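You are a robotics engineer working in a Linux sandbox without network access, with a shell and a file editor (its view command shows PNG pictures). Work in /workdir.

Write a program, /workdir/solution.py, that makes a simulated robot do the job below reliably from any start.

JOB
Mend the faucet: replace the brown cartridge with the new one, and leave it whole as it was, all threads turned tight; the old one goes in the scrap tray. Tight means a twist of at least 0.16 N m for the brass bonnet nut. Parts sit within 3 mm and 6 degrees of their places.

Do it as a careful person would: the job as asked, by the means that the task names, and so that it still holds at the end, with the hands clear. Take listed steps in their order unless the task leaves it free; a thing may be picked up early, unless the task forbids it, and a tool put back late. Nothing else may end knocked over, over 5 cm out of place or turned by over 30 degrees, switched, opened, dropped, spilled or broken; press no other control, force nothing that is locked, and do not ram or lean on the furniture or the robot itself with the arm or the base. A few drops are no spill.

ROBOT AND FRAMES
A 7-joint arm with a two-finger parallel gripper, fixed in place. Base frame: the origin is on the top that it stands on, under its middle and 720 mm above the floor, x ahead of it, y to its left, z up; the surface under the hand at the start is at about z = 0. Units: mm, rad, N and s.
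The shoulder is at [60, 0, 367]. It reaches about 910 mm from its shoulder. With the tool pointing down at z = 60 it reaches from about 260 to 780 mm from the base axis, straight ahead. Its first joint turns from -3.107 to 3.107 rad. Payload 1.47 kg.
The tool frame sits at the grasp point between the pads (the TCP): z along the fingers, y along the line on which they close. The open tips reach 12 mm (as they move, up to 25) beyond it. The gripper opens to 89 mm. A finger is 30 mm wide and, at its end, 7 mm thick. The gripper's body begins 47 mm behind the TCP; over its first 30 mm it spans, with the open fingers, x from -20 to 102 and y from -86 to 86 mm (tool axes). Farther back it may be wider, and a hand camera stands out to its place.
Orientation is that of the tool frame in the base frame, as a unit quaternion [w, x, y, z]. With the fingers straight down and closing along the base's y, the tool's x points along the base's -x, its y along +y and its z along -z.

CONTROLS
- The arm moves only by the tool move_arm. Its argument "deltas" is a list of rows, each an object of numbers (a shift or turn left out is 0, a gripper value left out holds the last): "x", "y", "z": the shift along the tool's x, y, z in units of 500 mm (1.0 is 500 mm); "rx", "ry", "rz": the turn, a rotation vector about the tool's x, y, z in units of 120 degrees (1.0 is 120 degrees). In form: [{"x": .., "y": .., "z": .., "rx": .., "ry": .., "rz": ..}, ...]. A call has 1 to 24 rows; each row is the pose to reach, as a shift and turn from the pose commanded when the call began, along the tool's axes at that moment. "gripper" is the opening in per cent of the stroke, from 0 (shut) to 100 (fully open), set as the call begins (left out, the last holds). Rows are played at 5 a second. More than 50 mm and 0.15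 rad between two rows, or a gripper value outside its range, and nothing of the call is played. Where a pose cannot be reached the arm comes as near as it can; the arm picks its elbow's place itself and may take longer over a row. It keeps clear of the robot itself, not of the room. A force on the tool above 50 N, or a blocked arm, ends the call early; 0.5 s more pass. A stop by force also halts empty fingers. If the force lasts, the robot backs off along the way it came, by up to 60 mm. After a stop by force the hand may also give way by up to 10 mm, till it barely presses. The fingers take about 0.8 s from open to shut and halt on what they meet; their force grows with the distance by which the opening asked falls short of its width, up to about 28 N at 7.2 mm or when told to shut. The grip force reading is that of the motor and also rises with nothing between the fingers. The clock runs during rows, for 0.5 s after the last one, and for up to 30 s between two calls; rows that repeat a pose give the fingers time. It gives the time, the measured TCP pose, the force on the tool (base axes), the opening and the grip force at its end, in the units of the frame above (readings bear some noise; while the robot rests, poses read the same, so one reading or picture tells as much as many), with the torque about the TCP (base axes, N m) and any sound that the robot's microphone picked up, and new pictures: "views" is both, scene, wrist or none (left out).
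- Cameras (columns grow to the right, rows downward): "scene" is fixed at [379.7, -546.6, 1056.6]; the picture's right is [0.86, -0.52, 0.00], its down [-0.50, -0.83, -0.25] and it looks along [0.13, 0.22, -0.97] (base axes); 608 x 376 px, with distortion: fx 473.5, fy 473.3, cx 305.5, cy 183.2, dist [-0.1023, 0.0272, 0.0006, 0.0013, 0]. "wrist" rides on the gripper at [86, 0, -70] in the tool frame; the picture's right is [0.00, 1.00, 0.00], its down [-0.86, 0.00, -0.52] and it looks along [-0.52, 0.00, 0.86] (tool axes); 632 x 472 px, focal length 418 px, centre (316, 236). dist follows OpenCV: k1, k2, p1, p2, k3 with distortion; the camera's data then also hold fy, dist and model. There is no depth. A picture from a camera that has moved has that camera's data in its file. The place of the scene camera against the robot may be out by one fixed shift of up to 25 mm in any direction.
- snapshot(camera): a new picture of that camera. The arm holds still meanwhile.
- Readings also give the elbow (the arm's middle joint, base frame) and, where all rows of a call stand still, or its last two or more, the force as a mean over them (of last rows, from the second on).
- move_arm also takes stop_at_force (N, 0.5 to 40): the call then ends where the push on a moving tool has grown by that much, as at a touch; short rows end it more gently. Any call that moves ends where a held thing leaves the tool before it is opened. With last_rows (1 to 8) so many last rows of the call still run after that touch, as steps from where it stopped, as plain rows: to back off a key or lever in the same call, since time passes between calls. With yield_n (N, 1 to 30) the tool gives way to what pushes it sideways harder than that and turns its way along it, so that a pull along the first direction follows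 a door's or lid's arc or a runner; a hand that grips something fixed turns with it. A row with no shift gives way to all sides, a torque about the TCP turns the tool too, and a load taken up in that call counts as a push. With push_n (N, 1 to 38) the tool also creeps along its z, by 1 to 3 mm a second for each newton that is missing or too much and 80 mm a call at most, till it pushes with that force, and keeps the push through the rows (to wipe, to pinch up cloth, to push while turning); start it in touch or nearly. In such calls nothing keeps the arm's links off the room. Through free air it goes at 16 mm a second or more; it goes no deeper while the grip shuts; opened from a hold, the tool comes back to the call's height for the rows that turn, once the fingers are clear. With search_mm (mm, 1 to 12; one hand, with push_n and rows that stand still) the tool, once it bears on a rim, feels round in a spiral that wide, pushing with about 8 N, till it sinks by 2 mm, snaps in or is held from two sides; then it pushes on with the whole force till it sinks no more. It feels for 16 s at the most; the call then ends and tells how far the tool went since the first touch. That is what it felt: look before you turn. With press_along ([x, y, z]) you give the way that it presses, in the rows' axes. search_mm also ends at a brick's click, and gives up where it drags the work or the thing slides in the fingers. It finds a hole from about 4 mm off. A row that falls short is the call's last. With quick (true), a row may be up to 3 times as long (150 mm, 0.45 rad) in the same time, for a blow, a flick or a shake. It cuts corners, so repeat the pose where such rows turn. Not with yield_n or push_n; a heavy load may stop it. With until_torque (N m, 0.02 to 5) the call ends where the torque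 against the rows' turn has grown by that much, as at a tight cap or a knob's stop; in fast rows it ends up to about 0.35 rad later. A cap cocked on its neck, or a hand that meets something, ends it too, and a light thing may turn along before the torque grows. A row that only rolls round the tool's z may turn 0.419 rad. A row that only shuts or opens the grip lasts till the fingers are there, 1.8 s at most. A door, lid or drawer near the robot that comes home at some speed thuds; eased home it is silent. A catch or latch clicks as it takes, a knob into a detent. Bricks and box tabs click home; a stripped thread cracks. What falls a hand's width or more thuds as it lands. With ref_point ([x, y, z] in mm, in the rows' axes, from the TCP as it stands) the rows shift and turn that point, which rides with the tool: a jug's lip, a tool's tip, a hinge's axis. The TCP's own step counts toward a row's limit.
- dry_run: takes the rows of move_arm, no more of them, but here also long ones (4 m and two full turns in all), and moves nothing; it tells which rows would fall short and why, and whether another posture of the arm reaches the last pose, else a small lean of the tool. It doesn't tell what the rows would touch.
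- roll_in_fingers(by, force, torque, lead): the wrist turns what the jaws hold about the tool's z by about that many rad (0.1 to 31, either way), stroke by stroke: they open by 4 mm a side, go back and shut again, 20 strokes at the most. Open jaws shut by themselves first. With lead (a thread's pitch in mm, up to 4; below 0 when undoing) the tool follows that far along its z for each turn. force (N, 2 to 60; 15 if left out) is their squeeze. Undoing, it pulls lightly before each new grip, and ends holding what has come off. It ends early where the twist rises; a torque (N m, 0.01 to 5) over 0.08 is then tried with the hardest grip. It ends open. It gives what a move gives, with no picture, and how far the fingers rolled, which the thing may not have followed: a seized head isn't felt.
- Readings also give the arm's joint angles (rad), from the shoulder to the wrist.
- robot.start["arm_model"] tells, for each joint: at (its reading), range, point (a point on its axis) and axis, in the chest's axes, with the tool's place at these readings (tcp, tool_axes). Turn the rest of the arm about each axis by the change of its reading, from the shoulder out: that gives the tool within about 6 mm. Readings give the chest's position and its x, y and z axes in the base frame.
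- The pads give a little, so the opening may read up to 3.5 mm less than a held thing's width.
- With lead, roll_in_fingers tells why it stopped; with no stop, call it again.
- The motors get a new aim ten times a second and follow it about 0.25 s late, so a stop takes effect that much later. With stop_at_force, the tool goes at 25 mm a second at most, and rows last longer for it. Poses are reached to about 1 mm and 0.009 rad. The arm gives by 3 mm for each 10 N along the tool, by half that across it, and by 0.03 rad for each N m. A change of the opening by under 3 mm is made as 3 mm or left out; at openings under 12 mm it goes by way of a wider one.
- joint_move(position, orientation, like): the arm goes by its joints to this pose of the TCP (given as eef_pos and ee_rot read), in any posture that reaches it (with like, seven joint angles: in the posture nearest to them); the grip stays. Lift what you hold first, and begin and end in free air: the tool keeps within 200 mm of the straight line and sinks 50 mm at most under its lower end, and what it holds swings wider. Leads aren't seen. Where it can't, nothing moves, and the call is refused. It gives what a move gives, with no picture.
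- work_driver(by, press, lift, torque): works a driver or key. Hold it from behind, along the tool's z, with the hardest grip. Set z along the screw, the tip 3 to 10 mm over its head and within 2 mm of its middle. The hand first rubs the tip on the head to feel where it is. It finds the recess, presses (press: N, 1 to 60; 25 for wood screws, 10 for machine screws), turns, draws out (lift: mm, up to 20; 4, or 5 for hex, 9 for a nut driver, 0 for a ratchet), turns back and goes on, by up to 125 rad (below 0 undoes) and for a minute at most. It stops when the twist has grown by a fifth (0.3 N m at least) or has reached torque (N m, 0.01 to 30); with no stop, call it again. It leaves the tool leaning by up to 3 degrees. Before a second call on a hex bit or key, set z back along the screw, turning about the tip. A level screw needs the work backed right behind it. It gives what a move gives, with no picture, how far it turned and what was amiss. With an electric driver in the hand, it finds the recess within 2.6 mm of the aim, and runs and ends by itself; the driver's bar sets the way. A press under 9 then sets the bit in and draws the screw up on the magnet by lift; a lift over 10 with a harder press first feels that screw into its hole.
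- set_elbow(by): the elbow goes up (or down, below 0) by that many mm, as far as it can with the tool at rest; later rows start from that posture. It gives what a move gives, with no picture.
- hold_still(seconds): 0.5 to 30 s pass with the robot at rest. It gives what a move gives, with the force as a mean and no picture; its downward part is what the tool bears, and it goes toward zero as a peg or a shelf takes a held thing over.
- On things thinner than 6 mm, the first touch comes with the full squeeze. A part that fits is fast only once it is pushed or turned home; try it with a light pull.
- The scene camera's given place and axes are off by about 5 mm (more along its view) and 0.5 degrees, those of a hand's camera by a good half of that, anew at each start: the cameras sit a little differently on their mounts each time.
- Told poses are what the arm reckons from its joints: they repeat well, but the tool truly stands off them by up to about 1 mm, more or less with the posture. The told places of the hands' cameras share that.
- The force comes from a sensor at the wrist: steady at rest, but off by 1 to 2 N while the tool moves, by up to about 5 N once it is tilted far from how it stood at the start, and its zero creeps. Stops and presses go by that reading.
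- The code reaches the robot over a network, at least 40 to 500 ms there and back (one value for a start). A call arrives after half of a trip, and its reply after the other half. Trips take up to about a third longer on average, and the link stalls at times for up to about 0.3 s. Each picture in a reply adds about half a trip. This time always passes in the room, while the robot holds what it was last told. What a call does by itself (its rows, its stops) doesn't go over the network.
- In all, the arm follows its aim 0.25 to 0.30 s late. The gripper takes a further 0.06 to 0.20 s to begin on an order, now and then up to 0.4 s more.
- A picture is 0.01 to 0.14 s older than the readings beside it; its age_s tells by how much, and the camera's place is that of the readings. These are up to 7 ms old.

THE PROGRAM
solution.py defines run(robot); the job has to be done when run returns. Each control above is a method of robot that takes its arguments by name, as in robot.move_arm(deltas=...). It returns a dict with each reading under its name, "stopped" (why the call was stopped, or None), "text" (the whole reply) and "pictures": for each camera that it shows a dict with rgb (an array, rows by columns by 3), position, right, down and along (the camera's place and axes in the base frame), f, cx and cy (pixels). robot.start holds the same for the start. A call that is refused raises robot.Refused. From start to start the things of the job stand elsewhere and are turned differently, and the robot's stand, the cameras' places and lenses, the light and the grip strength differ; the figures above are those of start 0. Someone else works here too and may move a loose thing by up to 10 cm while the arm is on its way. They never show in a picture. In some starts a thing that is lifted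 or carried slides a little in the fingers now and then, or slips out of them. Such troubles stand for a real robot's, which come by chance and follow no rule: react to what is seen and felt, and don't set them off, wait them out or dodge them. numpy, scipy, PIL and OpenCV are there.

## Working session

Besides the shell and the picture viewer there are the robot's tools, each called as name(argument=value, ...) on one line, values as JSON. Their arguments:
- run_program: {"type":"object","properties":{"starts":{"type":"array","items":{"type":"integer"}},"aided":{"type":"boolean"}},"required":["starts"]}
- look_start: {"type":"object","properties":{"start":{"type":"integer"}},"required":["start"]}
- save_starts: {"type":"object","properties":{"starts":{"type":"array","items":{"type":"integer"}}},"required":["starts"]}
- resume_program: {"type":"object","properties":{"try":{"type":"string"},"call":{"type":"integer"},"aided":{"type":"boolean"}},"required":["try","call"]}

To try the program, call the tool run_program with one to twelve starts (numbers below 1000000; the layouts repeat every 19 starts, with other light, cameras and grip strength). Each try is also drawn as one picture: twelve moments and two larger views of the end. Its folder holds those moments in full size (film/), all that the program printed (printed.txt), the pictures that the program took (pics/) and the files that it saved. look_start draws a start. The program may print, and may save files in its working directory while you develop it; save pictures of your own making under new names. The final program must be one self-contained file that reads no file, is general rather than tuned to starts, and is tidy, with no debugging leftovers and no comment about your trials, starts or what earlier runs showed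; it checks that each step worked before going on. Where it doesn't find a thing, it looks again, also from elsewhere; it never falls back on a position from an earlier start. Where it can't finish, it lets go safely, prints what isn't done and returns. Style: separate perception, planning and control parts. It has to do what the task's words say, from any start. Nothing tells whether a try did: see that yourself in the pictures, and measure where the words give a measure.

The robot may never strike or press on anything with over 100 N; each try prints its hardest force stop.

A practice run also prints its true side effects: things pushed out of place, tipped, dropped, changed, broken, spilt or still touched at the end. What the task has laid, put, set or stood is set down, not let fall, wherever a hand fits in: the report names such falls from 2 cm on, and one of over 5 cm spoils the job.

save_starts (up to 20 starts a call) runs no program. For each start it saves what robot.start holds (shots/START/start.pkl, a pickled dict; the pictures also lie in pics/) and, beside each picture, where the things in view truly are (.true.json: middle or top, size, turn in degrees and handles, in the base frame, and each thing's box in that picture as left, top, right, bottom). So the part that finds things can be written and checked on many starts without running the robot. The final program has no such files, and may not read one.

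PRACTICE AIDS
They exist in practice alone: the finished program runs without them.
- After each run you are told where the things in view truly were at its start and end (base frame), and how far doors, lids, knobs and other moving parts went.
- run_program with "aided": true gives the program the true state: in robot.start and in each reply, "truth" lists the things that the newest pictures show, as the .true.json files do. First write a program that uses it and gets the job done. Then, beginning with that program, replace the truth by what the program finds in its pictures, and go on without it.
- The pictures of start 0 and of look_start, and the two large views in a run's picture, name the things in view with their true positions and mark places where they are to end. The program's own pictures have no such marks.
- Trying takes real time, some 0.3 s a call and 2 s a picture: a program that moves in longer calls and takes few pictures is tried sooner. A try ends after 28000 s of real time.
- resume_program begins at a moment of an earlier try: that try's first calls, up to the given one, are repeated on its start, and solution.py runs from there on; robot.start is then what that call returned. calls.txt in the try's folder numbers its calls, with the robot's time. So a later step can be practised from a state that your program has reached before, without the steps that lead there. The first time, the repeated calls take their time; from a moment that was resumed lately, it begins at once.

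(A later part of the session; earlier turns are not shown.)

```bash
cd /workdir/dev && cat p2b_bench.py p2c_fit.py
```

```text
# ======================================================================================
# Perception: the mat, the faucet's plate and the tray
# ======================================================================================

def level_map(views, z, middle, extent, step):
    """The colours on a level square around a point, as a list of (tones, seen) for each view."""
    ticks = np.arange(-extent, extent + 1e-6, step)
    x, y = np.meshgrid(middle[0] + ticks, middle[1] + ticks)
    points = np.dstack([x, y, np.full_like(x, z)])
    return [(sample(view.tones, view.project(points)), view.shows(points)) for view in views]


def best_rectangle(views, evidence, z, half, middle, reach, step, band):
    """The rectangle near `middle` with the most evidence inside and the least around it: (slab, score)."""
    layers = level_map(views, z, middle, step * math.ceil((reach + np.linalg.norm(half + band)) / step), step)
    votes = sum(np.clip(evidence(tones), -1, 1) * seen for tones, seen in layers)
    votes = (votes / np.maximum(sum(seen.astype(int) for _, seen in layers), 1)).astype(np.float32)
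    centre = (len(votes) - 1) / 2
    inner, outer = (tuple(2 * int(round(h / step)) + 1 for h in half + more) for more in (0.0, band))
    allowed = (np.hypot(*(np.indices(votes.shape) - centre)) * step <= reach).astype(np.uint8)
    best = (None, -math.inf)
    for degrees in np.arange(0.0, 180.0, 2.0):
        turned = cv2.warpAffine(votes, cv2.getRotationMatrix2D((centre, centre), degrees, 1.0), votes.shape)
        within, around = (cv2.boxFilter(turned, -1, size, normalize=False, borderType=cv2.BORDER_CONSTANT)
                          for size in (inner, outer))
        score = (within / np.prod(inner) - (around - within) / (np.prod(outer) - np.prod(inner))) / 2
        _, top, _, cell = cv2.minMaxLoc(score, allowed)
        if top > best[1]:
            slab = Slab(np.array(middle[:2], float), math.radians(degrees), half, z)
            slab.middle = slab.place((np.array(cell) - centre) * step)
            best = (slab, top)
    return best


def coolness(tones):
    return tones[..., 2] - tones[..., 0]


def yellowness(tones):
    return tones[..., 1] - tones[..., 2]


def find_mat(views, near=SHOULDER, reach=680.0, step=8.0):
    """The blue-grey mat on the warm table top, with its heading pointing away from the robot's side."""
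    tries = [best_rectangle(views, lambda tones: (coolness(tones) - limit) / 0.1, MAT_Z, MAT_HALF, near, reach, step, 32.0)
             for limit in (-0.3, -0.2, -0.1, 0.0, 0.1)]
    mat, score = max(tries, key=lambda pair: pair[1])
    if score < 0.45:
        return None
    if mat.local(SHOULDER)[0] > 0:
        mat.heading = wrap(mat.heading + math.pi)
    pose = refine(MAT, mat.pose, views, [4, 4, 0, 0, 0, 0.02], reaches=(8.0, 6.0, 4.0))
    return mat.at_pose(pose)


def find_tray(views, near, reach):
    tray, score = best_rectangle(views, lambda tones: (yellowness(tones) - 0.75) / 0.15,
                                 TRAY_RIM_Z - 4.0, TRAY_HALF, near, reach, 3.0, 15.0)
    tray.top = TRAY_RIM_Z
    return tray if score > 0.55 else None


def is_tray_floor(view, xy):
    """Whether the picture is yellow all round a place."""
    ring = np.array([at(xy[:2] + 22.0 * toward(angle), TRAY_FLOOR_Z) for angle in np.arange(24) * math.pi / 12])
    ring = ring[view.shows(ring)]
    return len(ring) >= 6 and np.mean(yellowness(sample(view.tones, view.project(ring))) > 0.55) > 0.9


def find_plate(views, mat):
    """The marble plate, which is paler than the mat. Its heading may be out by half a turn."""
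    points = np.array([at(mat.place(spot[:2]), MAT_Z) for spot in grid([1, 0, 0], [0, 1, 0], MAT_HALF - 30.0, 20.0)])
    shade = np.median(np.concatenate([sample(view.tones, view.project(points))[view.shows(points), 0] for view in views]))
    plate, score = best_rectangle(
        views, lambda tones: np.minimum(tones[..., 0] - shade - 0.35, 0.6 - yellowness(tones)) / 0.1,
        PLATE_Z, PLATE_HALF, mat.middle, 400.0, 3.0, 15.0)
    return plate if score > 0.4 and mat.outside(plate.middle) < 0 else None


def plate_outline(pose, view):
    """The plate's upper edges, but for those whose side shows as a narrow, confusing strip."""
    eye = (view.place - pose.foot) @ pose.axes
    middles = np.mean(PLATE.lines, axis=1)
    over = (unit(middles) @ eye - np.linalg.norm(middles, axis=1)) / eye[2]
    return Shape(lines=tuple(line for line, slant in zip(PLATE.lines, over) if not 0.0 < slant < 0.2))


def follow_plate(view, plate, reach=7.0):
    """The plate's exact place near a known one, or None if it is not there."""
    shape = plate_outline(plate.pose, view)
    pose, _ = slide_onto(shape, plate.pose, view, level_grid(reach, 0.7))
    pose = refine(shape, pose, [view], [2, 2, 0, 0, 0, 0.03])
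    return plate.at_pose(pose) if match(shape, pose, view) > 0.4 else None


def plate_from_marks(marks):
    """The plate from its corners, heading the way the lever points by its dots."""
    corners, across = marks[2:, :2], marks[0] - marks[1]
    ahead = (corners[2:] - corners[:2]).sum(axis=0)
    left = (corners[1::2] - corners[::2]).sum(axis=0)
    front = ahead + [left[1], -left[0]]
    return Slab(corners.mean(axis=0), heading_of(front if front @ [across[1], -across[0]] > 0 else -front), PLATE_HALF, PLATE_Z)


def spots(layer, centre, reach, size):
    """Peaks of blobs about `size` pixels in radius, strongest first: (strength, pixel)."""
    peaks = cv2.GaussianBlur(layer, (0, 0), 0.6 * size) - cv2.GaussianBlur(layer, (0, 0), 1.5 * size)
    rows, columns = np.nonzero((peaks >= cv2.dilate(peaks, np.ones((5, 5)))) & (peaks > 0.02))
    found = [(float(peaks[r, c]), np.array([c, r], float)) for r, c in zip(rows, columns)
             if apart((c, r), centre) < reach]
    return sorted(found, key=lambda spot: -spot[0])[:25]


def blob_middle(channel, pixel, size):
    """The centre of a dark dot."""
    for _ in range(3):
        half = int(1.6 * size + 1.5)
        patch = cv2.getRectSubPix(channel, (2 * half + 1, 2 * half + 1), tuple(map(float, pixel)))
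        dy, dx = np.indices(patch.shape) - half
        spread = np.hypot(dx, dy)
        dark, light = np.median(patch[spread < 0.5 * size + 0.5]), np.median(patch[np.abs(spread - half + 0.5) < 0.7])
        share = np.clip(2.0 * (light - patch) / max(light - dark, 1.0) - 0.5, 0, 1) * (spread < half - 0.5)
        pixel = pixel + np.array([(share * dx).sum(), (share * dy).sum()]) / max(share.sum(), 1e-6)
    return pixel


def find_dots(view, near, reach):
    """The pixels of the red and the blue dot on the lever, looked for within `reach` mm of a point."""
    scale, centre = view.scale(near), view.project(near)
    size, red, blue = DOT_RADIUS * scale, view.hues[..., 0], view.hues[..., 1] - view.hues[..., 0]
    pairs = [(min(a, b) + 0.2 * (a + b), p, q)
             for a, p in spots(red, centre, reach * scale, size) for b, q in spots(blue, centre, reach * scale, size)
             if abs(apart(view.on_level(p, near[2]), view.on_level(q, near[2])) - apart(*DOTS)) < 0.8 + 1.2 / scale]
    if not pairs:
        return None
    strength, p, q = max(pairs, key=lambda pair: pair[0])
    if strength < 0.1:
        return None
    green, red = (np.ascontiguousarray(view.rgb[..., i]) for i in (1, 0))
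    return np.array([blob_middle(green, p, size), blob_middle(red, q, size)])


def sight_marks(view, plate):
    """The pixels of the lever's dots and of the plate's corners, or None if they are not all made out."""
    dots = find_dots(view, at(plate.middle, DOTS_Z), 30.0)
    shape = plate_outline(plate.pose, view)
    pose, _ = slide_onto(shape, plate.pose, view, level_grid(15.0, 0.8))
    pose = refine(PLATE, pose, [view], [10, 10, 15, 0.02, 0.02, 0.05], reaches=(6.0, 4.0, 3.0, 2.0, 1.5, 1.5))
    if dots is None or match(PLATE, pose, view) < 0.4:
        return None
    return np.vstack([dots, view.project(pose.place(PLATE_CORNERS))])


def calibrate(sightings, marks):
    """The wrist camera's true mounting, from (view, pixels) of fixed marks whose heights are known.

    Gives the mounting, the marks' places and the error that is left, in pixels.
    """
    spread = np.array([3.0, 3.0, 5.0, 0.004, 0.004, 0.004])
    noise = np.where(marks[:, 2:] > STEM_Z, 0.4, 1.0)

    def misfit(x):
        places = x[6:].reshape(-1, 3)
        errors = [x[:6] / spread, (places[:, 2] - marks[:, 2]) / 0.7]
        for view, pixels in sightings:
            view.mount(x[:6])
            errors.append(((view.project(places) - pixels) / noise).ravel())
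        return np.concatenate(errors)

    fit = least_squares(misfit, np.append(np.zeros(6), marks), x_scale=np.append(spread, np.ones(marks.size)),
                        loss="soft_l1", f_scale=1.5)
    return fit.x[:6], fit.x[6:].reshape(-1, 3), float(np.abs(misfit(fit.x)).mean())


# ======================================================================================
# Perception: fitting outlines to pictures
# ======================================================================================

def outline(shape, pose, view, spacing=3.0):
    """Points about `spacing` pixels apart on the visible edges of a thing, and the edges' directions."""
    eye = (view.place - pose.foot) @ pose.axes
    step = spacing / view.scale(pose.foot)
    points, tangents, lines = [], [], list(shape.lines)
    for size, z, *middle in shape.rims:
        angles = np.linspace(0, 2 * math.pi, max(8, int(2 * math.pi * size / step)), endpoint=False)
        c, s = np.cos(angles), np.sin(angles)
        points.append(np.column_stack([size * c, size * s, 0 * c]) + at(middle or (0, 0), z))
        tangents.append(np.column_stack([-s, c, 0 * c]))
    for _, size, low, high in shape.tubes:
        if np.hypot(*eye[:2]) > 1.2 * size:
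            for side in (-1, 1):
                xy = size * toward(heading_of(eye) + side * math.acos(size / np.hypot(*eye[:2])))
                lines.append((at(xy, low + 0.5), at(xy, high - 0.5)))
    for a, b in np.array(lines, float):
        length = np.linalg.norm(np.cross(b - a, unit(eye - a)))
        points.append(np.linspace(a, b, int(length / step) + 1))
        tangents.append(np.tile(unit(b - a), (len(points[-1]), 1)))
    points, tangents = np.vstack(points), np.vstack(tangents)
    free = ~behind_tubes(shape.tubes, points, eye)
    points, tangents = pose.place(points[free]), tangents[free] @ pose.axes.T
    seen = view.shows(points)
    return points[seen], tangents[seen]


def behind_tubes(tubes, points, eye, margin=0.35):
    """Whether the sight from the eye to each point runs through one of the tubes."""
    rays = eye - points
    rise = np.where(np.abs(rays[:, 2]) < 1e-6, 1e-6, rays[:, 2])
    nearest = -(points[:, :2] * rays[:, :2]).sum(axis=1) / np.maximum((rays[:, :2] ** 2).sum(axis=1), 1e-9)
    hidden = np.zeros(len(points), bool)
    for inner, outer, low, high in tubes:
        a, b = np.sort(np.clip([(low + margin - points[:, 2]) / rise, (high - margin - points[:, 2]) / rise], 0, 1), axis=0)
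        first, last, least = (np.linalg.norm(points[:, :2] + t[:, None] * rays[:, :2], axis=1)
                              for t in (a, b, np.clip(nearest, a, b)))
        hidden |= (b > a) & (least < outer - margin) & (np.maximum(first, last) > inner + margin)
    return hidden


def match(shape, pose, view):
    """The share of a thing's outline that the picture bears out."""
    points, tangents = outline(shape, pose, view)
    if len(points) < 12:
        return 0.0
    return float(view.agreement(view.project(points), view.normals(points, tangents)).mean())


def weakest_match(shape, pose, view):
    """The match of those edges whose direction is borne out least; straight edges alone leave it low."""
    points, tangents = outline(shape, pose, view, 2.0)
    normals = view.normals(points, tangents)
    scores = view.agreement(view.project(points), normals)
    sectors = (np.arctan2(normals[:, 1], normals[:, 0]) % math.pi * 3 / math.pi).astype(int)
    return min(scores[sectors == i].mean() if np.any(sectors == i) else 0.0 for i in range(3))


def slide_onto(shape, pose, view, shifts):
    """The best of many shifts of a pose: (pose, match)."""
    points, tangents = outline(shape, pose, view, 4.0)
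    if len(points) < 12:
        return pose, 0.0
    scores = view.agreement(view.project(points + shifts[:, None]), view.normals(points, tangents)).mean(axis=1)
    return Pose(pose.foot + shifts[scores.argmax()], pose.axes), float(scores.max())


def grid(first, second, reach, step):
    """Shifts along two directions."""
    a, b = (np.arange(-math.ceil(r / step), math.ceil(r / step) + 1) * step for r in np.broadcast_to(reach, 2))
    return (a[:, None, None] * np.asarray(first, float) + b[:, None] * np.asarray(second, float)).reshape(-1, 3)


def level_grid(reach, step):
    return grid([1, 0, 0], [0, 1, 0], reach, step)


def refine(shape, pose, views, spread, frame=np.eye(3), pivot=0.0, reaches=(4.0, 3.0, 2.0, 1.5, 1.5)):
    """Move a pose till its outline lies on the pictures' edges.

    `spread` tells how far it may plausibly shift along and turn about the axes of `frame`;
    it turns about the point at the height `pivot` on its axis.
    """
    twists = np.kron(np.eye(2), frame) * np.asarray(spread, float)
    moved = np.zeros(6)
    for reach in reaches:
        centre, rows = pose.point(pivot), []
        for view in views:
            points, tangents = outline(shape, pose, view, 2.0)
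            if len(points):
                pixels, normals = view.project(points), view.normals(points, tangents)
                effects = [((view.project(points + 0.01 * (twist[:3] + np.cross(twist[3:], points - centre))) - pixels)
                            * normals).sum(axis=1) / 0.01 for twist in twists.T]
                rows.append(np.column_stack([*effects, *view.nearest_edges(pixels, normals, reach)]))
        if not rows:
            break
        rows = np.vstack(rows)
        effects, offsets, step = rows[:, :6], rows[:, 6], np.zeros(6)
        for tolerance in (1.0, 0.6, 0.4):
            weights = rows[:, 7] / (1 + ((offsets - effects @ step) / (tolerance * reach)) ** 2) ** 2
            step = np.linalg.solve(effects.T * weights @ effects + np.eye(6), effects.T @ (weights * offsets) - moved)
        moved += step
        twist = twists @ step
        turn = spin(twist[3:])
        pose = Pose(centre + twist[:3] + turn @ (pose.foot - centre), turn @ pose.axes)
    return pose
```

```bash
cd /workdir/dev && cat p2d_parts.py p3_plan.py
```

```text
# ======================================================================================
# Perception: the parts
# ======================================================================================

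def colour_masks(hues):
    red, blue = hues[..., 0], hues[..., 1]
    return {"red": (red > 0.42) & (red > -0.9 * blue), "brass": (blue < -0.5) & (red < -0.9 * blue), "blue": blue - red > 0.42}


def has_colour(part, pose, view):
    """Whether the picture has the part's colour where the part would be."""
    angles = np.arange(12) * math.pi / 6
    points = pose.place(np.array([at((outer - 2.0) * toward(angle), z) for _, outer, low, high in part.shape.tubes[:2]
                                  for z in np.linspace(low, high, 5)[1:4] for angle in angles]))
    shares = {name: mask.mean() for name, mask in colour_masks(sample(view.hues, view.project(points))).items()}
    if part.colour != "plain":
        return shares[part.colour] > 0.2
    return shares["red"] < 0.3 and shares["blue"] < 0.3 and (part is OLD or shares["brass"] < 0.5)


def find_resting(part, guess, view, reach=8.0):
    """A part near the pose in which it was last known to rest, or None."""
    turns = (0.0, -0.06, 0.06, -0.12, 0.12) if part is LEVER or guess.tilt > 1.0 else (0.0,)
    shifts = level_grid(reach, 1.2 / view.scale(guess.foot))
    pose, _ = max((slide_onto(part.shape, Pose(guess.foot, spin(turn * UP) @ guess.axes), view, shifts) for turn in turns),
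                  key=lambda found: found[1])
    pose = refine(part.shape, pose, [view], [2, 2, 0, 0, 0, 0.05 * (len(turns) > 1)])
    return pose if match(part.shape, pose, view) > 0.55 and has_colour(part, pose, view) else None


def find_on_axis(part, seat, view, rise, sway):
    """A part on the faucet's axis, at most `rise` above its seat and `sway` beside it: (pose, match)."""
    shifts = level_grid(sway, 0.5)[:, None] + np.arange(0.0, rise + 0.1, 0.5)[:, None] * UP
    shape = CARTRIDGE.above(COLLAR_Z + 2.0 - seat.foot[2]) if part.shape is CARTRIDGE else part.shape
    pose, _ = slide_onto(shape, seat, view, shifts.reshape(-1, 3))
    side, up = (2.0 * (sway > 0), 2.0 * (rise > 0))
    lever = 0.05 * (part is LEVER)
    pose = refine(shape, pose, [view], [side, side, up, lever / 5, lever, lever], seat.axes, pivot=0.5 * part.height)
    return pose, match(shape, pose, view) * has_colour(part, pose, view)


def find_stem(seat, view, hidden_below):
    """The seated cartridge, which may lean in its socket, from what shows of it above a height; or None."""
    shape = CARTRIDGE.above(hidden_below - seat.foot[2])
    points, tangents = outline(shape, seat, view)
    leans = level_grid(0.09, 0.005)
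    scores = view.agreement(view.project(points + leans[:, None] * (points[:, 2:] - SOCKET_Z)), view.normals(points, tangents))
    turn, pivot = spin(np.cross(UP, leans[scores.mean(axis=1).argmax()])), at(seat.foot, SOCKET_Z)
    pose = Pose(pivot + turn @ (seat.foot - pivot), turn @ seat.axes)
    pose = refine(shape, pose, [view], [0.5, 0.5, 0, 0.003, 0.003, 0], pivot=60.0, reaches=(2.0, 1.5, 1.5))
    return pose if match(shape, pose, view) > 0.45 else None


def centre_in_hand(part, pose, view):
    """A part that was just gripped at a known height."""
    shifts = grid(view.hand[1][:, 1], np.cross(view.hand[1][:, 1], UP), (1.5, 4.0), 0.3)
    pose, _ = slide_onto(part.shape, pose, view, shifts)
    pose = refine(part.shape, pose, [view], [1, 1, 0, 0, 0, 0.03 * (part is LEVER)], reaches=(3.0, 2.0, 1.5, 1.5))
    return pose, match(part.shape, pose, view)


def follow_in_hand(part, pose, view):
    """A held part that may have slid down or swung between the pads: (pose, match)."""
    place, axes, opening = view.hand
    pivot = float(np.clip((place + (tip_reach(opening) - 8.0) * axes[:, 2] - pose.foot) @ pose.up, 0, part.height))
    slides = np.arange(-4.0, part.height - part.tip_height + 4.0, 0.4)[:, None] * -UP
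    tries = []
    for swing in np.arange(-0.36, 0.361, 0.04):
        turn = spin(swing * axes[:, 1])
        swung = Pose(pose.point(pivot) + turn @ (pose.foot - pose.point(pivot)), turn @ pose.axes)
        found, score = slide_onto(part.shape, swung, view, slides)
        tries.append((score - 0.15 * abs(swing), found))
    frame = np.column_stack([np.cross(axes[:, 1], UP), axes[:, 1], UP])
    found = refine(part.shape, max(tries, key=lambda pair: pair[0])[1], [view], [0.02, 0.1, 3, 0, 0.05, 0], frame, pivot)
    same, other = match(part.shape, pose, view), match(part.shape, found, view)
    return (pose, same) if same > other - 0.06 else (found, other)


def resting_poses(part, xy, floor):
    """The ways in which a part can rest on a level surface, with its middle over `xy`."""
    turns = [spin(turn * UP) for turn in np.arange(0.0, 2 * math.pi, 0.15)]
    if part is LEVER:
        ways = [turn @ spin([roll, 0, 0]) for turn in turns for roll in np.arange(4) * math.pi / 2]
    else:
        ways = [np.eye(3)]
        if part in (NUT, DOME):
            ways.append(spin([math.pi, 0, 0]))
        if part not in (RING, WASHER):
            ways += [turn @ spin([0, math.pi / 2, 0]) for turn in turns]
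    return [Pose(at(xy, floor + (part.height if abs(axes[2, 2]) > 0.5 else part.width) / 2) - axes[:, 2] * part.height / 2, axes)
            for axes in ways]


def likely_places(part, view):
    """Pixels where there are edges in all directions and, for a coloured part, its colour."""
    size = 0.3 * part.width * view.scale(view.on_level(view.centre, MAT_Z))
    clutter = cv2.GaussianBlur(np.linalg.norm(view.grain, axis=2), (0, 0), size)
    clutter -= np.linalg.norm(cv2.GaussianBlur(view.grain, (0, 0), size), axis=2)
    if part.colour != "plain":
        clutter *= np.sqrt(cv2.GaussianBlur(colour_masks(view.hues)[part.colour].astype(np.float32), (0, 0), size))
    window = np.ones((2 * int(1.5 * size) + 1,) * 2)
    rows, columns = np.nonzero((clutter >= cv2.dilate(clutter, window)) & (clutter > 0.04))
    return [np.array([c, r], float) for r, c in sorted(zip(rows, columns), key=lambda cell: -clutter[cell])]


def search(part, view, bench):
    """A part anywhere in a picture, standing or fallen; None if it is not seen."""
    found = []
    places = [view.on_level(pixel, MAT_Z + 0.4 * part.height) for pixel in likely_places(part, view)]
    for place in [place for place in places if bench.may_show(part, place, view.place)][:8]:
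        shifts = level_grid(8.0 + 0.25 * part.height, 1.5 / view.scale(place))
        tries = [slide_onto(part.shape, pose, view, shifts) for pose in resting_poses(part, place, bench.floor(place))]
        for pose, _ in sorted(tries, key=lambda pair: -pair[1])[:4]:
            pose = refine(part.shape, pose, [view], [3, 3, 0, 0, 0, 0.1], pivot=part.height / 2)
            if (view.shows(pose.place(part.boxes)).mean() > 0.8 and has_colour(part, pose, view)
                    and bench.may_show(part, pose.point(part.height / 2), view.place)
                    and weakest_match(part.shape, pose, view) > 0.3):
                found.append((match(part.shape, pose, view), pose))
    score, pose = max(found, key=lambda pair: pair[0], default=(0.0, None))
    return pose if score > 0.55 else None


# ======================================================================================
# Planning: poses of the hand
# ======================================================================================

CLEAR_Z = 105.0         # above every loose thing, wherever it may stand
HOVER_Z = 236.0         # the TCP's height for looking at the faucet
OVERVIEW = 430.0        # the camera's distance for a wide look
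BACK_LEAN = -0.35       # from this lean, the hand can tip a fallen part up by a quarter turn
ROLL_LIMIT = 2.6


def hand_points(opening):
    """Points on the outside of the hand, in the tool frame."""
    tip, half = tip_reach(opening), opening / 2
    points = [[x, side * (half + out), z] for side in (-1, 1) for x in (-15, 0, 15)
              for out, z in ((0, tip), (7, tip), (0, tip - 18), (11, tip - 18), (22, tip - 35), (32, -35), (40, -50))]
    points += [[x, y, -50] for x in (-22, 0, 22) for y in (-40, -20, 0, 20, 40)]
    points += [[x, y, z] for x in (45, 65, 85, 105) for y in (-45, -22, 0, 22, 45) for z in (-47, -85)]
    points += [[118, y, z] for y in (-45, 0, 45) for z in (-75, -120)]
    points += [[50 * math.cos(a), 62 * math.sin(a), z] for z in (-85, -130, -180, -240, -300) for a in np.arange(12) * math.pi / 6]
    return np.array(points, float)


def reachable(place, axes):
    """Whether the wrist lies in the arm's comfortable range for this pose of the TCP."""
    finger = axes[:, 2]
    knee = place - 247.0 * finger
    outward = at(toward(bearing(knee)), 0)
    wrist = knee - 76.0 * unit(outward - finger * (outward @ finger))
    return (np.linalg.norm(wrist - SHOULDER) < 642.0 and radius(knee) > 215.0
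            and abs(wrap(heading_and_lean(axes)[0] - bearing(place))) < ROLL_LIMIT)


def headings(xy, step, span):
    """Headings of the hand at a place, the most natural first."""
    count = int(span / step + 1e-6)
    return [bearing(xy) + step * i for i in sorted(range(-count, count + 1), key=abs)]


def viewpoint(xy):
    """TCP and axes for a wide look at a place on the mat, or None if there is no such pose."""
    for lean in (TOP_DOWN_LEAN, 0.3, 0.75, 0.0, 0.95):
        for heading in headings(xy, 0.5, 1.5):
            axes = hand_axes(heading, lean)
            place = at(xy, MAT_Z) - axes @ (CAMERA_PLACE + OVERVIEW * CAMERA_SIGHT)
            if reachable(place, axes):
                return at(place, max(place[2], 320.0)), axes
    return None


@dataclass
class Grip:
    place: np.ndarray
    axes: np.ndarray
    width: float
    square: bool    # straight from above on a standing part, as fitting it needs


def grip_at(part, pose, heading, lean=0.0):
    axes = hand_axes(heading, lean)
    if lean == 0.0 and pose.quarters == 0:
        return Grip(pose.point(part.tip_height) + tip_reach(part.grip_width) * UP, axes, part.grip_width, True)
    pad = pose.point(max(0.3 * part.height, min(23.0, 0.62 * part.height)))
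    floor = pose.point(part.height / 2)[2] - (part.width if pose.quarters == 1 else part.height) / 2
    pad[2] = max(pad[2], floor + 1.5 + 10.0 * math.cos(lean) + 15.0 * abs(math.sin(lean)))
    return Grip(pad - (tip_reach(part.width) - 10.0) * axes[:, 2], axes, part.width, False)


def upright_lean(held):
    """The hand's lean at which a part, lying at `held` in the tool frame, is upright."""
    return math.atan2(held.up[0], -held.up[2])


def setting_down(part, held, xy, floor, heading, lean):
    """TCP and axes at which a held part just touches a level surface, with its middle over `xy`."""
    axes = hand_axes(heading, lean)
    pose = held.moved(axes, np.zeros(3))
    lowest = min(pose.foot[2], pose.point(part.height)[2]) - part.width / 2 * math.sin(pose.tilt)
    return at(xy[:2] - pose.point(part.height / 2)[:2], floor - lowest), axes


def sweep(start, end, step, turn_step, wrist_roll=0.0):
    """Poses along a straight line, with the wrist rolling the way round that its last joint allows."""
    (p0, axes0), (p1, axes1) = start, end
    (h0, lean0), (h1, lean1) = heading_and_lean(axes0), heading_and_lean(axes1)
    turn = wrap(h1 - h0)
    if abs(turn) > 0.05:
        wound = wrap(h0 - bearing(p0) + wrist_roll) - wrist_roll
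        turn = wrap(bearing(p1) - bearing(p0)) + wrap(h1 - bearing(p1)) - wound
    count = max(1, math.ceil(max(np.linalg.norm(p1 - p0) / step, math.hypot(turn, lean1 - lean0) / turn_step)))
    return [(p0 + (p1 - p0) * t, hand_axes(h0 + turn * t, lean0 + (lean1 - lean0) * t))
            for t in np.linspace(0, 1, count + 1)]


def next_peck(misses):
    """Where to try for a hole next, from the (aimed, reached) offsets at which the part stood on a rim."""
    cells = level_grid(4.0, 0.25)[:, :2]
    belief = (1 + ((cells / [1.3, 0.9]) ** 2).sum(axis=1)) ** -2.0
    for miss in misses:
        for offset, doubt in zip(miss, (0.3, 0.85)):
            belief *= 1 - doubt * np.exp(-(np.linalg.norm(cells - offset, axis=1) / 0.65) ** 4)
    chance = np.exp(-0.5 * (np.linalg.norm(cells[:, None] - cells, axis=2) / 0.5) ** 2) @ belief
    return cells[chance.argmax()]


# ======================================================================================
# Planning: what stands where
# ======================================================================================

def footprint(part, pose):
    top = max(pose.foot[2], pose.point(part.height)[2]) + part.width / 2 * math.sin(pose.tilt)
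    blocks = [bar(pose.foot, pose.point(part.height), part.width / 2, top)]
    if part is LEVER:
        blocks.append(bar(pose.foot, pose.foot + pose.front * (LEVER_LENGTH - 8), 11.0, top))
    return blocks


class Bench:
    """The known places of all things, and the poses of the hand that keep clear of them."""

    def __init__(self, mat, plate, tray):
        self.mat = mat                  # its heading points away from the instruction card
        self.plate = plate              # its heading points along the spout
        self.tray = tray
        self.stack = [OLD, WASHER, NUT, RING, DOME, LEVER]
        self.loose = {}                 # part: the pose in which it rests
        self.ruled_out = []             # places that were not what they seemed
        self.axis_on_plate = np.zeros(2)
        self.stem_on_plate = standing((0, 0), 0.0)
        self.facing = 0.0               # the hand's heading at the faucet, against the spout's

    @property
    def axis(self):
        return self.plate.place(self.axis_on_plate)

    @property
    def work_heading(self):
        return self.plate.heading + self.facing

    def choose_facing(self):
        self.facing = 0.0 if abs(wrap(self.plate.heading - bearing(self.axis))) < 1.8 else math.pi

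    def seat(self, part):
        return standing(self.axis, part.seat_z, self.plate.heading)

    def stem_at(self, z):
        stem = self.stem_on_plate.moved(self.plate.pose.axes, self.plate.pose.foot)
        return stem.point((z - stem.foot[2]) / stem.up[2])[:2]

    def floor(self, xy):
        """The height of the surface at a place."""
        for slab, z in ((self.plate, PLATE_Z), (self.tray, TRAY_FLOOR_Z), (self.mat, MAT_Z)):
            if slab.outside(xy) < 0:
                return z
        return 0.0

    def faucet(self):
        blocks = [post(self.axis, 28.0, COLLAR_Z), bar(self.axis, self.axis + 108.0 * toward(self.plate.heading), 13.0, 92.0)]
        return blocks + [block for part in self.stack for block in footprint(part, self.seat(part))]

    def strewn(self, but=None):
        return [block for part, pose in self.loose.items() if part is not but for block in footprint(part, pose)]

    def obstacles(self, but=None):
        return [self.plate, self.tray] + self.faucet() + self.strewn(but)

    def may_show(self, part, point, eye):
        """Whether a place is on the table, free for a part, and not hidden by the faucet."""
        sight = point + np.arange(0.0, 200.0, 5.0)[:, None] * unit(eye - point)
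        return (self.mat.outside(point) < 110.0 and self.surround_gap(at(point, 0.0)) > -10.0
                and all(block.gap(sight).min() > 0 for block in self.faucet())
                and all(block.outside(point) > 0 for block in self.strewn(part))
                and all(apart(point, place) > 12.0 for place in self.ruled_out))

    def surround_gap(self, points):
        """Distance to the leaning card behind the mat and to whatever stands beyond its far end."""
        local = self.mat.local(points)
        behind = -local[..., 0] - MAT_HALF[0] - 12.0
        card = np.maximum(points[..., 2] * 0.454 - behind * 0.891, points[..., 2] - 268.0)
        far = -np.sign(self.mat.local(SHOULDER)[1]) * local[..., 1] - MAT_HALF[1]
        rim = np.maximum(5.0 - far, points[..., 2] - 62.0)
        heap = np.maximum(35.0 - far, points[..., 2] - 120.0)
        return np.minimum(card, np.minimum(rim, heap))

    def gap(self, points, blocks):
        return float(min(self.surround_gap(points).min(), *(block.gap(points).min() for block in blocks)))

    def clear_height(self, poses, points):
        """The lowest TCP height at which points of the tool frame are above everything, at all these poses."""
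        swept = np.vstack([points @ axes.T + at(place, 0) for place, axes in poses])
        blocks, height = self.obstacles(), CLEAR_Z - swept[:, 2].min()
        while height < 420.0 and self.gap(swept + height * UP, blocks) < 12.0:
            height += 5.0
        return height

    def choose_grip(self, part, pose):
        """The grip on a loose part that leaves the hand most room, or None if it is out of reach."""
        blocks, hand, options = self.obstacles(part), hand_points(part.opening), []
        fallen = pose.quarters > 0 and part is not OLD
        for lean in (0.0, 0.3, 0.5, 0.65, 0.8) + (BACK_LEAN,) * fallen:
            if part is LEVER:
                choice = [heading_of(pose.front) + self.facing]
            elif pose.quarters == 1:
                choice = [heading_of(pose.up)] + [heading_of(-pose.up)] * (lean >= 0)
            else:
                choice = headings(pose.foot, 0.2, 2.2 if lean <= 0 else 0.8)
            for heading in choice:
                grip = grip_at(part, pose, heading, lean)
                if reachable(grip.place, grip.axes):
                    room = min(self.gap(hand @ grip.axes.T + grip.place, blocks), 20.0)
                    merit = room + 3.0 * min(room - 3.0, 0) - 2.0 * abs(wrap(heading - bearing(grip.place))) - 25.0 * lean
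                    options.append((merit, grip))
        return max(options, key=lambda option: option[0])[1] if options else None

    def choose_spot(self, part, held, near):
        """TCP and axes for setting a held part down on a free place of the mat, as upright as can be; or None."""
        lean = next(lean for lean in (wrap(upright_lean(held) + k * math.pi / 2) for k in (0, -1, 1, 2))
                    if -0.5 < lean < 1.35)
        blocks = self.obstacles(part) + [post(place, 25.0, 60.0) for place in self.ruled_out]
        spots = self.mat.place(grid([1, 0, 0], [0, 1, 0], (105, 345), 15.0)[:, :2])
        free = np.min([block.outside(spots) for block in blocks], axis=0) - part.width / 2
        cost = np.linalg.norm(spots - near[:2], axis=1) + 8.0 * np.maximum(55.0 - free, 0)
        points = np.vstack([hand_points(part.opening), *held.place(part.boxes)])
        best = (math.inf, None)
        for i in np.argsort(cost):
            if cost[i] > best[0]:
                break
            if free[i] < 15.0 or not 275.0 < radius(spots[i]) < 660.0:
                continue
            for heading in headings(spots[i], 0.4, 1.6):
                place, axes = setting_down(part, held, spots[i], MAT_Z, heading, lean)
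                pose = held.moved(axes, place)
                again = grip_at(part, pose, heading_of(pose.up) if pose.quarters == 1 else heading, BACK_LEAN * (pose.quarters > 0))
                if reachable(place, axes) and reachable(again.place, again.axes) and self.mat.outside(pose.place(part.boxes)).max() < -10.0:
                    cramped = max(28.0 - self.gap(points @ axes.T + place, blocks), 0)
                    total = cost[i] + 25.0 * cramped + 10.0 * abs(wrap(heading - bearing(place)))
                    best = min(best, (total, (place, axes)), key=lambda option: option[0])
        return best[1]

    def choose_tray_spot(self, held):
        """TCP and axes for setting the old cartridge down in the tray, or None if that is out of reach."""
        level = (upright_lean(held) + 0.6) % (math.pi / 2) - 0.6
        lying = abs(level - upright_lean(held)) > 1.0
        blocks, hand, options = self.faucet() + self.strewn(OLD), hand_points(OLD.opening), []
        along = [self.tray.heading, self.tray.heading + math.pi]
        for more, inward in ((0.0, 0.0), (0.0, 15.0), (0.15, 15.0), (0.3, 10.0), (0.45, 0.0), (0.6, 0.0)):
            xy = self.tray.middle - inward * toward(bearing(self.tray.middle))
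            for heading in along if lying else headings(xy, 0.4, 1.6):
                place, axes = setting_down(OLD, held, xy, TRAY_FLOOR_Z, heading, level + more)
                if reachable(place, axes):
                    room = min(self.gap(hand @ axes.T + place, blocks), 20.0)
                    options.append((room - 2.0 * abs(wrap(heading - bearing(place))) - 40.0 * more - 0.1 * inward, place, axes))
        return max(options, key=lambda option: option[0])[1:] if options else None
```

```bash
cd /workdir/dev && cat p4_arm.py p5_job.py
```

```text
# ======================================================================================
# Control: the arm
# ======================================================================================

class Arm:
    """Moves in base-frame poses, and keeps track of the pose that was commanded."""

    def __init__(self, robot):
        self.robot = robot
        self.read(robot.start)
        self.resync()
        camera = View(robot.start["pictures"]["wrist"])
        self.camera = Pose(camera.place, camera.axes).within(self.axes, self.place)
        self.mounting = np.zeros(6)

    def read(self, reply):
        self.place = np.array(reply["eef_pos"], float)
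        w, x, y, z = reply["ee_rot"]
        self.axes = Rotation.from_quat([x, y, z, w]).as_matrix()
        self.opening = float(reply["width"])
        self.wrist_roll = float(reply["joint angles"][6])
        self.force = np.array(reply.get("mean force", reply["contact_force"]), float)
        self.stopped = reply.get("stopped") or ""
        self.heard = str(reply.get("heard") or "")

    def resync(self):
        """Take the measured pose for the commanded one, which is not known after some calls."""
        self.aim, self.aim_axes, self.readings = self.place.copy(), self.axes.copy(), 0

    def learn(self):
        """Blend a reading taken in free air into the estimate of the commanded pose."""
        self.readings += 1
        gain = max(1.0 / self.readings, 0.25)
        self.aim = self.aim + gain * (self.place - self.aim)
        self.aim_axes = spin(gain * Rotation.from_matrix(self.axes @ self.aim_axes.T).as_rotvec()) @ self.aim_axes

    def look(self):
        picture = self.robot.snapshot(camera="wrist")["pictures"]["wrist"]
        told = View(picture)
        axes = told.axes @ self.camera.axes.T
        return View(picture, (told.place - axes @ self.camera.foot, axes, self.opening), self.mounting)

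    def row(self, place, axes):
        shift = self.aim_axes.T @ (place - self.aim) / 500.0
        turn = Rotation.from_matrix(self.aim_axes.T @ axes).as_rotvec() / math.radians(120)
        return dict(zip(("x", "y", "z", "rx", "ry", "rz"), map(float, [*shift, *turn])))

    def play(self, poses, opening=None, **options):
        """Run through poses; False if the arm was stopped on the way."""
        if opening is not None:
            options["gripper"] = float(np.clip(100.0 * opening / FULL_OPENING, 0, 100))
        for first in range(0, len(poses), 22):
            batch = poses[first:first + 22]
            self.read(self.robot.move_arm(deltas=[self.row(*pose) for pose in batch], **options))
            options.pop("gripper", None)
            if self.stopped:
                way, gone = unit(batch[-1][0] - self.aim), self.place - self.aim
                if "row's line" in self.stopped and np.linalg.norm(np.cross(way, gone)) < 3.0:
                    self.aim = self.aim + way * (gone @ way)
                else:
                    self.resync()
                return False
            self.aim, self.aim_axes = batch[-1]
        return True

    def move(self, *goals, opening=None):
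        """Go through free air, pausing at each goal; False if the last was not reached."""
        poses, start, roll = [], (self.aim, self.aim_axes), self.wrist_roll
        for goal in goals:
            leg = sweep(start, goal, 45.0, 0.14, roll)[1:]
            poses += leg + leg[-1:]
            if abs(wrap(heading_and_lean(goal[1])[0] - heading_and_lean(start[1])[0])) > 0.05:
                roll = 0.0
            start = goal
        if not self.play(poses, opening):
            return False
        if np.linalg.norm(self.place - self.aim) > 8.0:
            self.resync()
            return False
        self.learn()
        return True

    def shift(self, by, step=45.0, rest=0, **options):
        """Move in a straight line, with the hand's axes just as they are."""
        by = np.asarray(by, float)
        count = max(1, math.ceil(np.linalg.norm(by) / step))
        poses = [(self.aim + by * (i + 1) / count, self.aim_axes) for i in range(count)]
        return self.play(poses + poses[-1:] * rest, **options)

    def wait(self, seconds, **options):
        self.shift([0, 0, 0], rest=round(5 * seconds), **options)

    def jaws(self, opening):
        self.wait(0.4 * (opening > 0), opening=opening)

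    def sink(self, z, step, force=3.0):
        """Go down to a height unless something pushes back first; True at a touch."""
        return self.aim[2] > z and not self.shift((z - self.aim[2]) * UP, step=step, stop_at_force=force)

    def strain(self, step, limit):
        """Push down or pull up in short steps without side load, up to a force; yields how far each step got."""
        anchor = self.place[:2].copy()
        for _ in range(18):
            before = self.place[2]
            aside = 0.6 * (anchor - self.place[:2] + SIDE_GIVE * self.force[:2])
            if abs(self.force[2]) > limit or not self.shift(at(aside, step), rest=2):
                return
            yield abs(self.place[2] - before)

    def roll(self, **options):
        """Turn what is in the jaws; gives the angle."""
        reply = self.robot.roll_in_fingers(**options)
        self.read(reply)
        self.resync()
        return abs(float(reply.get("fingers rolled", 0.0)))


# ======================================================================================
# Control: looking, carrying and setting down
# ======================================================================================

class Mishap(Exception):
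    """A step has failed; a fresh look and another try may mend that."""


def need(thing, complaint):
    if thing is None or (isinstance(thing, (bool, np.bool_)) and not thing):
        raise Mishap(complaint)
    return thing


class Handler:
    """Finds things, takes them and puts them down, and keeps the bench's record true."""

    def __init__(self, robot):
        self.robot = robot
        self.arm = Arm(robot)
        self.bench = None
        self.part = None                # what is in the hand,
        self.held = None                # its pose in the tool frame
        self.gripped = 0.0              # and the opening on it
        self.last_seen = {}

    @property
    def load(self):
        """Boxes around the held part, in the tool frame."""
        return self.held.place(self.part.boxes) if self.part else []

    @property
    def carried(self):
        return self.held.moved(self.arm.axes, self.arm.place)

    def check_hold(self):
        if self.part and self.arm.opening < self.gripped - 3.0:
            raise Mishap("it slipped out of the fingers")

    def go(self, *goals, opening=None):
        arrived = self.arm.move(*goals, opening=opening)
        self.check_hold()
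        need(arrived, "the arm did not get there")

    def cross(self, place, axes, opening=None):
        """Go over everything to a pose, or to the lowest clear height above it."""
        start = (self.arm.aim, self.arm.aim_axes)
        if self.bench is None:
            self.go((at(start[0], max(start[0][2], place[2])), start[1]), (place, axes), opening=opening)
            return
        points = np.vstack([hand_points(max(self.arm.opening, opening or 0.0)), *self.load])
        end = max(place[2], self.bench.clear_height([(place, axes)], points))
        height = max(end, self.bench.clear_height(sweep(start, (place, axes), 20.0, 0.2, self.arm.wrist_roll), points))
        goals = [(at(start[0], height), start[1])] * int(height > start[0][2] + 1.0)
        goals += [(at(place, height), axes)] + [(at(place, end), axes)] * int(height > end + 1.0)
        self.go(*goals, opening=opening)

    def rise(self):
        """Go straight up until hand and load are clear of everything."""
        arm = self.arm
        points = np.vstack([hand_points(arm.opening), *self.load])
        height = self.bench.clear_height([(arm.aim, arm.aim_axes)], points)
        arrived = arm.shift(max(height - arm.aim[2], 0.0) * UP, step=22.0, rest=1)
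        self.check_hold()
        need(arrived, "the hand was held back")

    def overviews(self, places):
        """Wide looks at those of the places that the camera can get over."""
        for pose in filter(None, map(viewpoint, places)):
            self.cross(*pose)
            yield self.arm.look().past(self.load)

    def around(self, xy, distance):
        return [xy[:2] + distance * toward(self.bench.mat.heading + turn) for turn in np.array([1, 3, 5, 7]) * math.pi / 4]

    def find_faucet(self):
        """Look for the faucet again after it has been moved."""
        bench, views = self.bench, []
        for view in self.overviews([bench.axis] + self.around(bench.axis, 120.0)):
            views.append(view)
            plate = find_plate(views, bench.mat)
            if plate and any(match(PLATE, refine(PLATE, plate.pose, [seen], [4, 4, 0, 0, 0, 0.04]), seen) > 0.4 for seen in views):
                plate.heading += math.pi * (abs(wrap(plate.heading - bench.plate.heading)) > math.pi / 2)
                bench.plate = plate.at_pose(refine(PLATE, plate.pose, views, [4, 4, 0, 0, 0, 0.04]))
                return
        raise Mishap("the faucet is not to be seen")

    def find_tray(self):
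        bench, views = self.bench, []
        for view in self.overviews([bench.tray.middle] + self.around(bench.tray.middle, 120.0)):
            views.append(view)
            tray = find_tray(views, bench.tray.middle, 200.0)
            if tray:
                bench.tray = tray
                return view
        raise Mishap("the tray is not to be seen")

    def visit(self, opening=None):
        """Hover over the faucet and bring its place up to date; gives the picture."""
        bench = self.bench
        for _ in range(4):
            self.cross(at(bench.axis, HOVER_Z), hand_axes(bench.work_heading), opening)
            view = self.arm.look()
            plate = follow_plate(view.past(self.load), bench.plate)
            if plate is None:
                self.find_faucet()
                continue
            moved = apart(plate.middle, bench.plate.middle)
            if self.part is None or moved > 1.5:
                bench.plate = plate
            if moved < 4.0:
                return view
        raise Mishap("the faucet's place stays unclear")

    def locate(self, part):
        """Find a part that is not where it should be: on the faucet, or anywhere on the table."""
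        bench = self.bench
        near = self.last_seen.get(part, bench.mat.middle)
        stations = [bench.mat.place([x, y]) for x in (50.0, -50.0) for y in (-280.0, -95.0, 95.0, 280.0)]
        places = [near] + self.around(near, 110.0) + sorted(stations, key=lambda station: apart(station, near))
        for count, view in enumerate(self.overviews(places)):
            pose = search(part, view, bench)
            if pose:
                bench.loose[part] = pose
                return
            if count == 0 and find_on_axis(part, bench.seat(part), self.visit(), 45.0, 4.0)[1] > 0.45:
                break
        else:
            need(apart(near, bench.axis) < 60.0, "it is not to be seen")
        bench.stack.append(part)

    def follow(self, view):
        """Note if the held part has slid or swung in the fingers; gives the slide."""
        place, axes, _ = view.hand
        before = self.held.moved(axes, place)
        after, _ = follow_in_hand(self.part, before, view)
        slide = before.foot[2] - after.foot[2]
        if abs(slide) > 2.2 or before.up @ after.up < math.cos(0.05):
            self.held = after.within(axes, place)
            return slide
        return 0.0

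    def close_on(self, part, pose, grip):
        """Come down around a part and grip it."""
        arm = self.arm
        if apart(arm.aim, grip.place) > 0.3 or not np.allclose(arm.aim_axes, grip.axes, atol=0.01):
            self.go((at(grip.place, arm.aim[2]), grip.axes))
        self.last_seen[part] = pose.foot
        need(not arm.sink(grip.place[2], 4.8, force=5.0), "the fingers met something on their way down")
        arm.jaws(0.0)
        need(-2.5 < arm.opening - grip.width < 2.0, f"the jaws shut to {arm.opening:.0f} mm, not on it")
        if part is not LEVER and pose.quarters == 0:
            pose = standing(pose.foot, pose.foot[2], heading_and_lean(arm.axes)[0])
        self.part, self.held, self.gripped = part, pose.within(arm.axes, arm.place), arm.opening
        self.held.foot[1] = 0.0
        self.forget(part)

    def forget(self, part):
        self.bench.loose.pop(part, None)
        if part in self.bench.stack:
            self.bench.stack.remove(part)

    def release(self):
        part, self.part = self.part, None
        self.last_seen[part] = self.held.moved(self.arm.axes, self.arm.place).foot
        self.arm.jaws(part.opening)

    def pick(self, part):
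        """Take a loose part from where it rests; tells whether the grip is square."""
        bench = self.bench
        for _ in range(4):
            guess = bench.loose[part]
            planned = need(bench.choose_grip(part, guess), "it is out of reach")
            self.last_seen[part] = guess.foot
            self.cross(planned.place, planned.axes, part.opening)
            pose = find_resting(part, guess, self.arm.look())
            if pose is None:
                self.forget(part)
                bench.ruled_out.append(guess.point(part.height / 2))
                raise Mishap("it is not where it was")
            bench.loose[part] = pose
            heading, lean = heading_and_lean(planned.axes)
            turn = wrap(heading_of(pose.front) - heading_of(guess.front)) if part is LEVER else 0.0
            if pose.quarters == 1:
                turn = wrap(heading_of(pose.up) - heading_of(guess.up))
            if apart(pose.foot, guess.foot) < 5.0:
                break
        grip = grip_at(part, pose, heading + turn, round(lean, 6))
        self.close_on(part, pose, grip)
        view = self.arm.look()
        place, axes, _ = view.hand
        centred, score = centre_in_hand(part, self.held.moved(axes, place), view)
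        if score > 0.4:
            self.held = centred.within(axes, place)
        self.rise()
        return grip.square

    def set_down(self, place, axes, floor):
        """Lower the held part by touch, let go, and see how it rests."""
        arm, part, bench = self.arm, self.part, self.bench
        self.go((at(place, arm.aim[2]), axes))
        touched = arm.sink(place[2] + 8.0, 4.8) or arm.sink(place[2] - 8.0, 2.5)
        self.check_hold()
        pose, height = self.carried, arm.place[2] - place[2]
        if height > 12.0:
            bench.ruled_out.append(pose.foot)
            raise Mishap("something is in its way")
        need(touched, "it found nothing to stand on")
        self.release()
        level = spin(unit(np.cross(UP, pose.up)) * (pose.quarters * math.pi / 2 - pose.tilt))
        middle = at(pose.point(part.height / 2), floor + (part.width if pose.quarters == 1 else part.height) / 2)
        guess = Pose(middle + np.clip(0.6 * height, -0.8, 0.8) * UP - level @ pose.up * part.height / 2, level @ pose.axes)
        bench.loose[part] = guess
        self.rise()
        self.forget(part)
        bench.loose[part] = need(find_resting(part, guess, arm.look()), "it did not stay as it was put")

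    def park(self):
        """Put the held part on a free place of the mat."""
        near = self.arm.place
        self.cross(*need(self.bench.choose_spot(self.part, self.held, near), "there is no free place for it"))
        self.follow(self.arm.look())
        place, axes = need(self.bench.choose_spot(self.part, self.held, self.carried.point(self.part.height / 2)),
                           "there is no free place for it")
        self.cross(place, axes)
        self.set_down(place, axes, MAT_Z)

    def recover(self, part):
        """After a mishap: get clear, and settle where the part is."""
        arm = self.arm
        arm.wait(1.0)
        if self.part and arm.opening < self.gripped - 3.0:
            self.last_seen[self.part], self.part = self.carried.foot, None
        if self.part is None:
            arm.jaws(max(part.opening, min(arm.opening + 12.0, FULL_OPENING)))
            self.rise()
            if part not in self.bench.stack and part not in self.bench.loose:
                self.locate(part)
```

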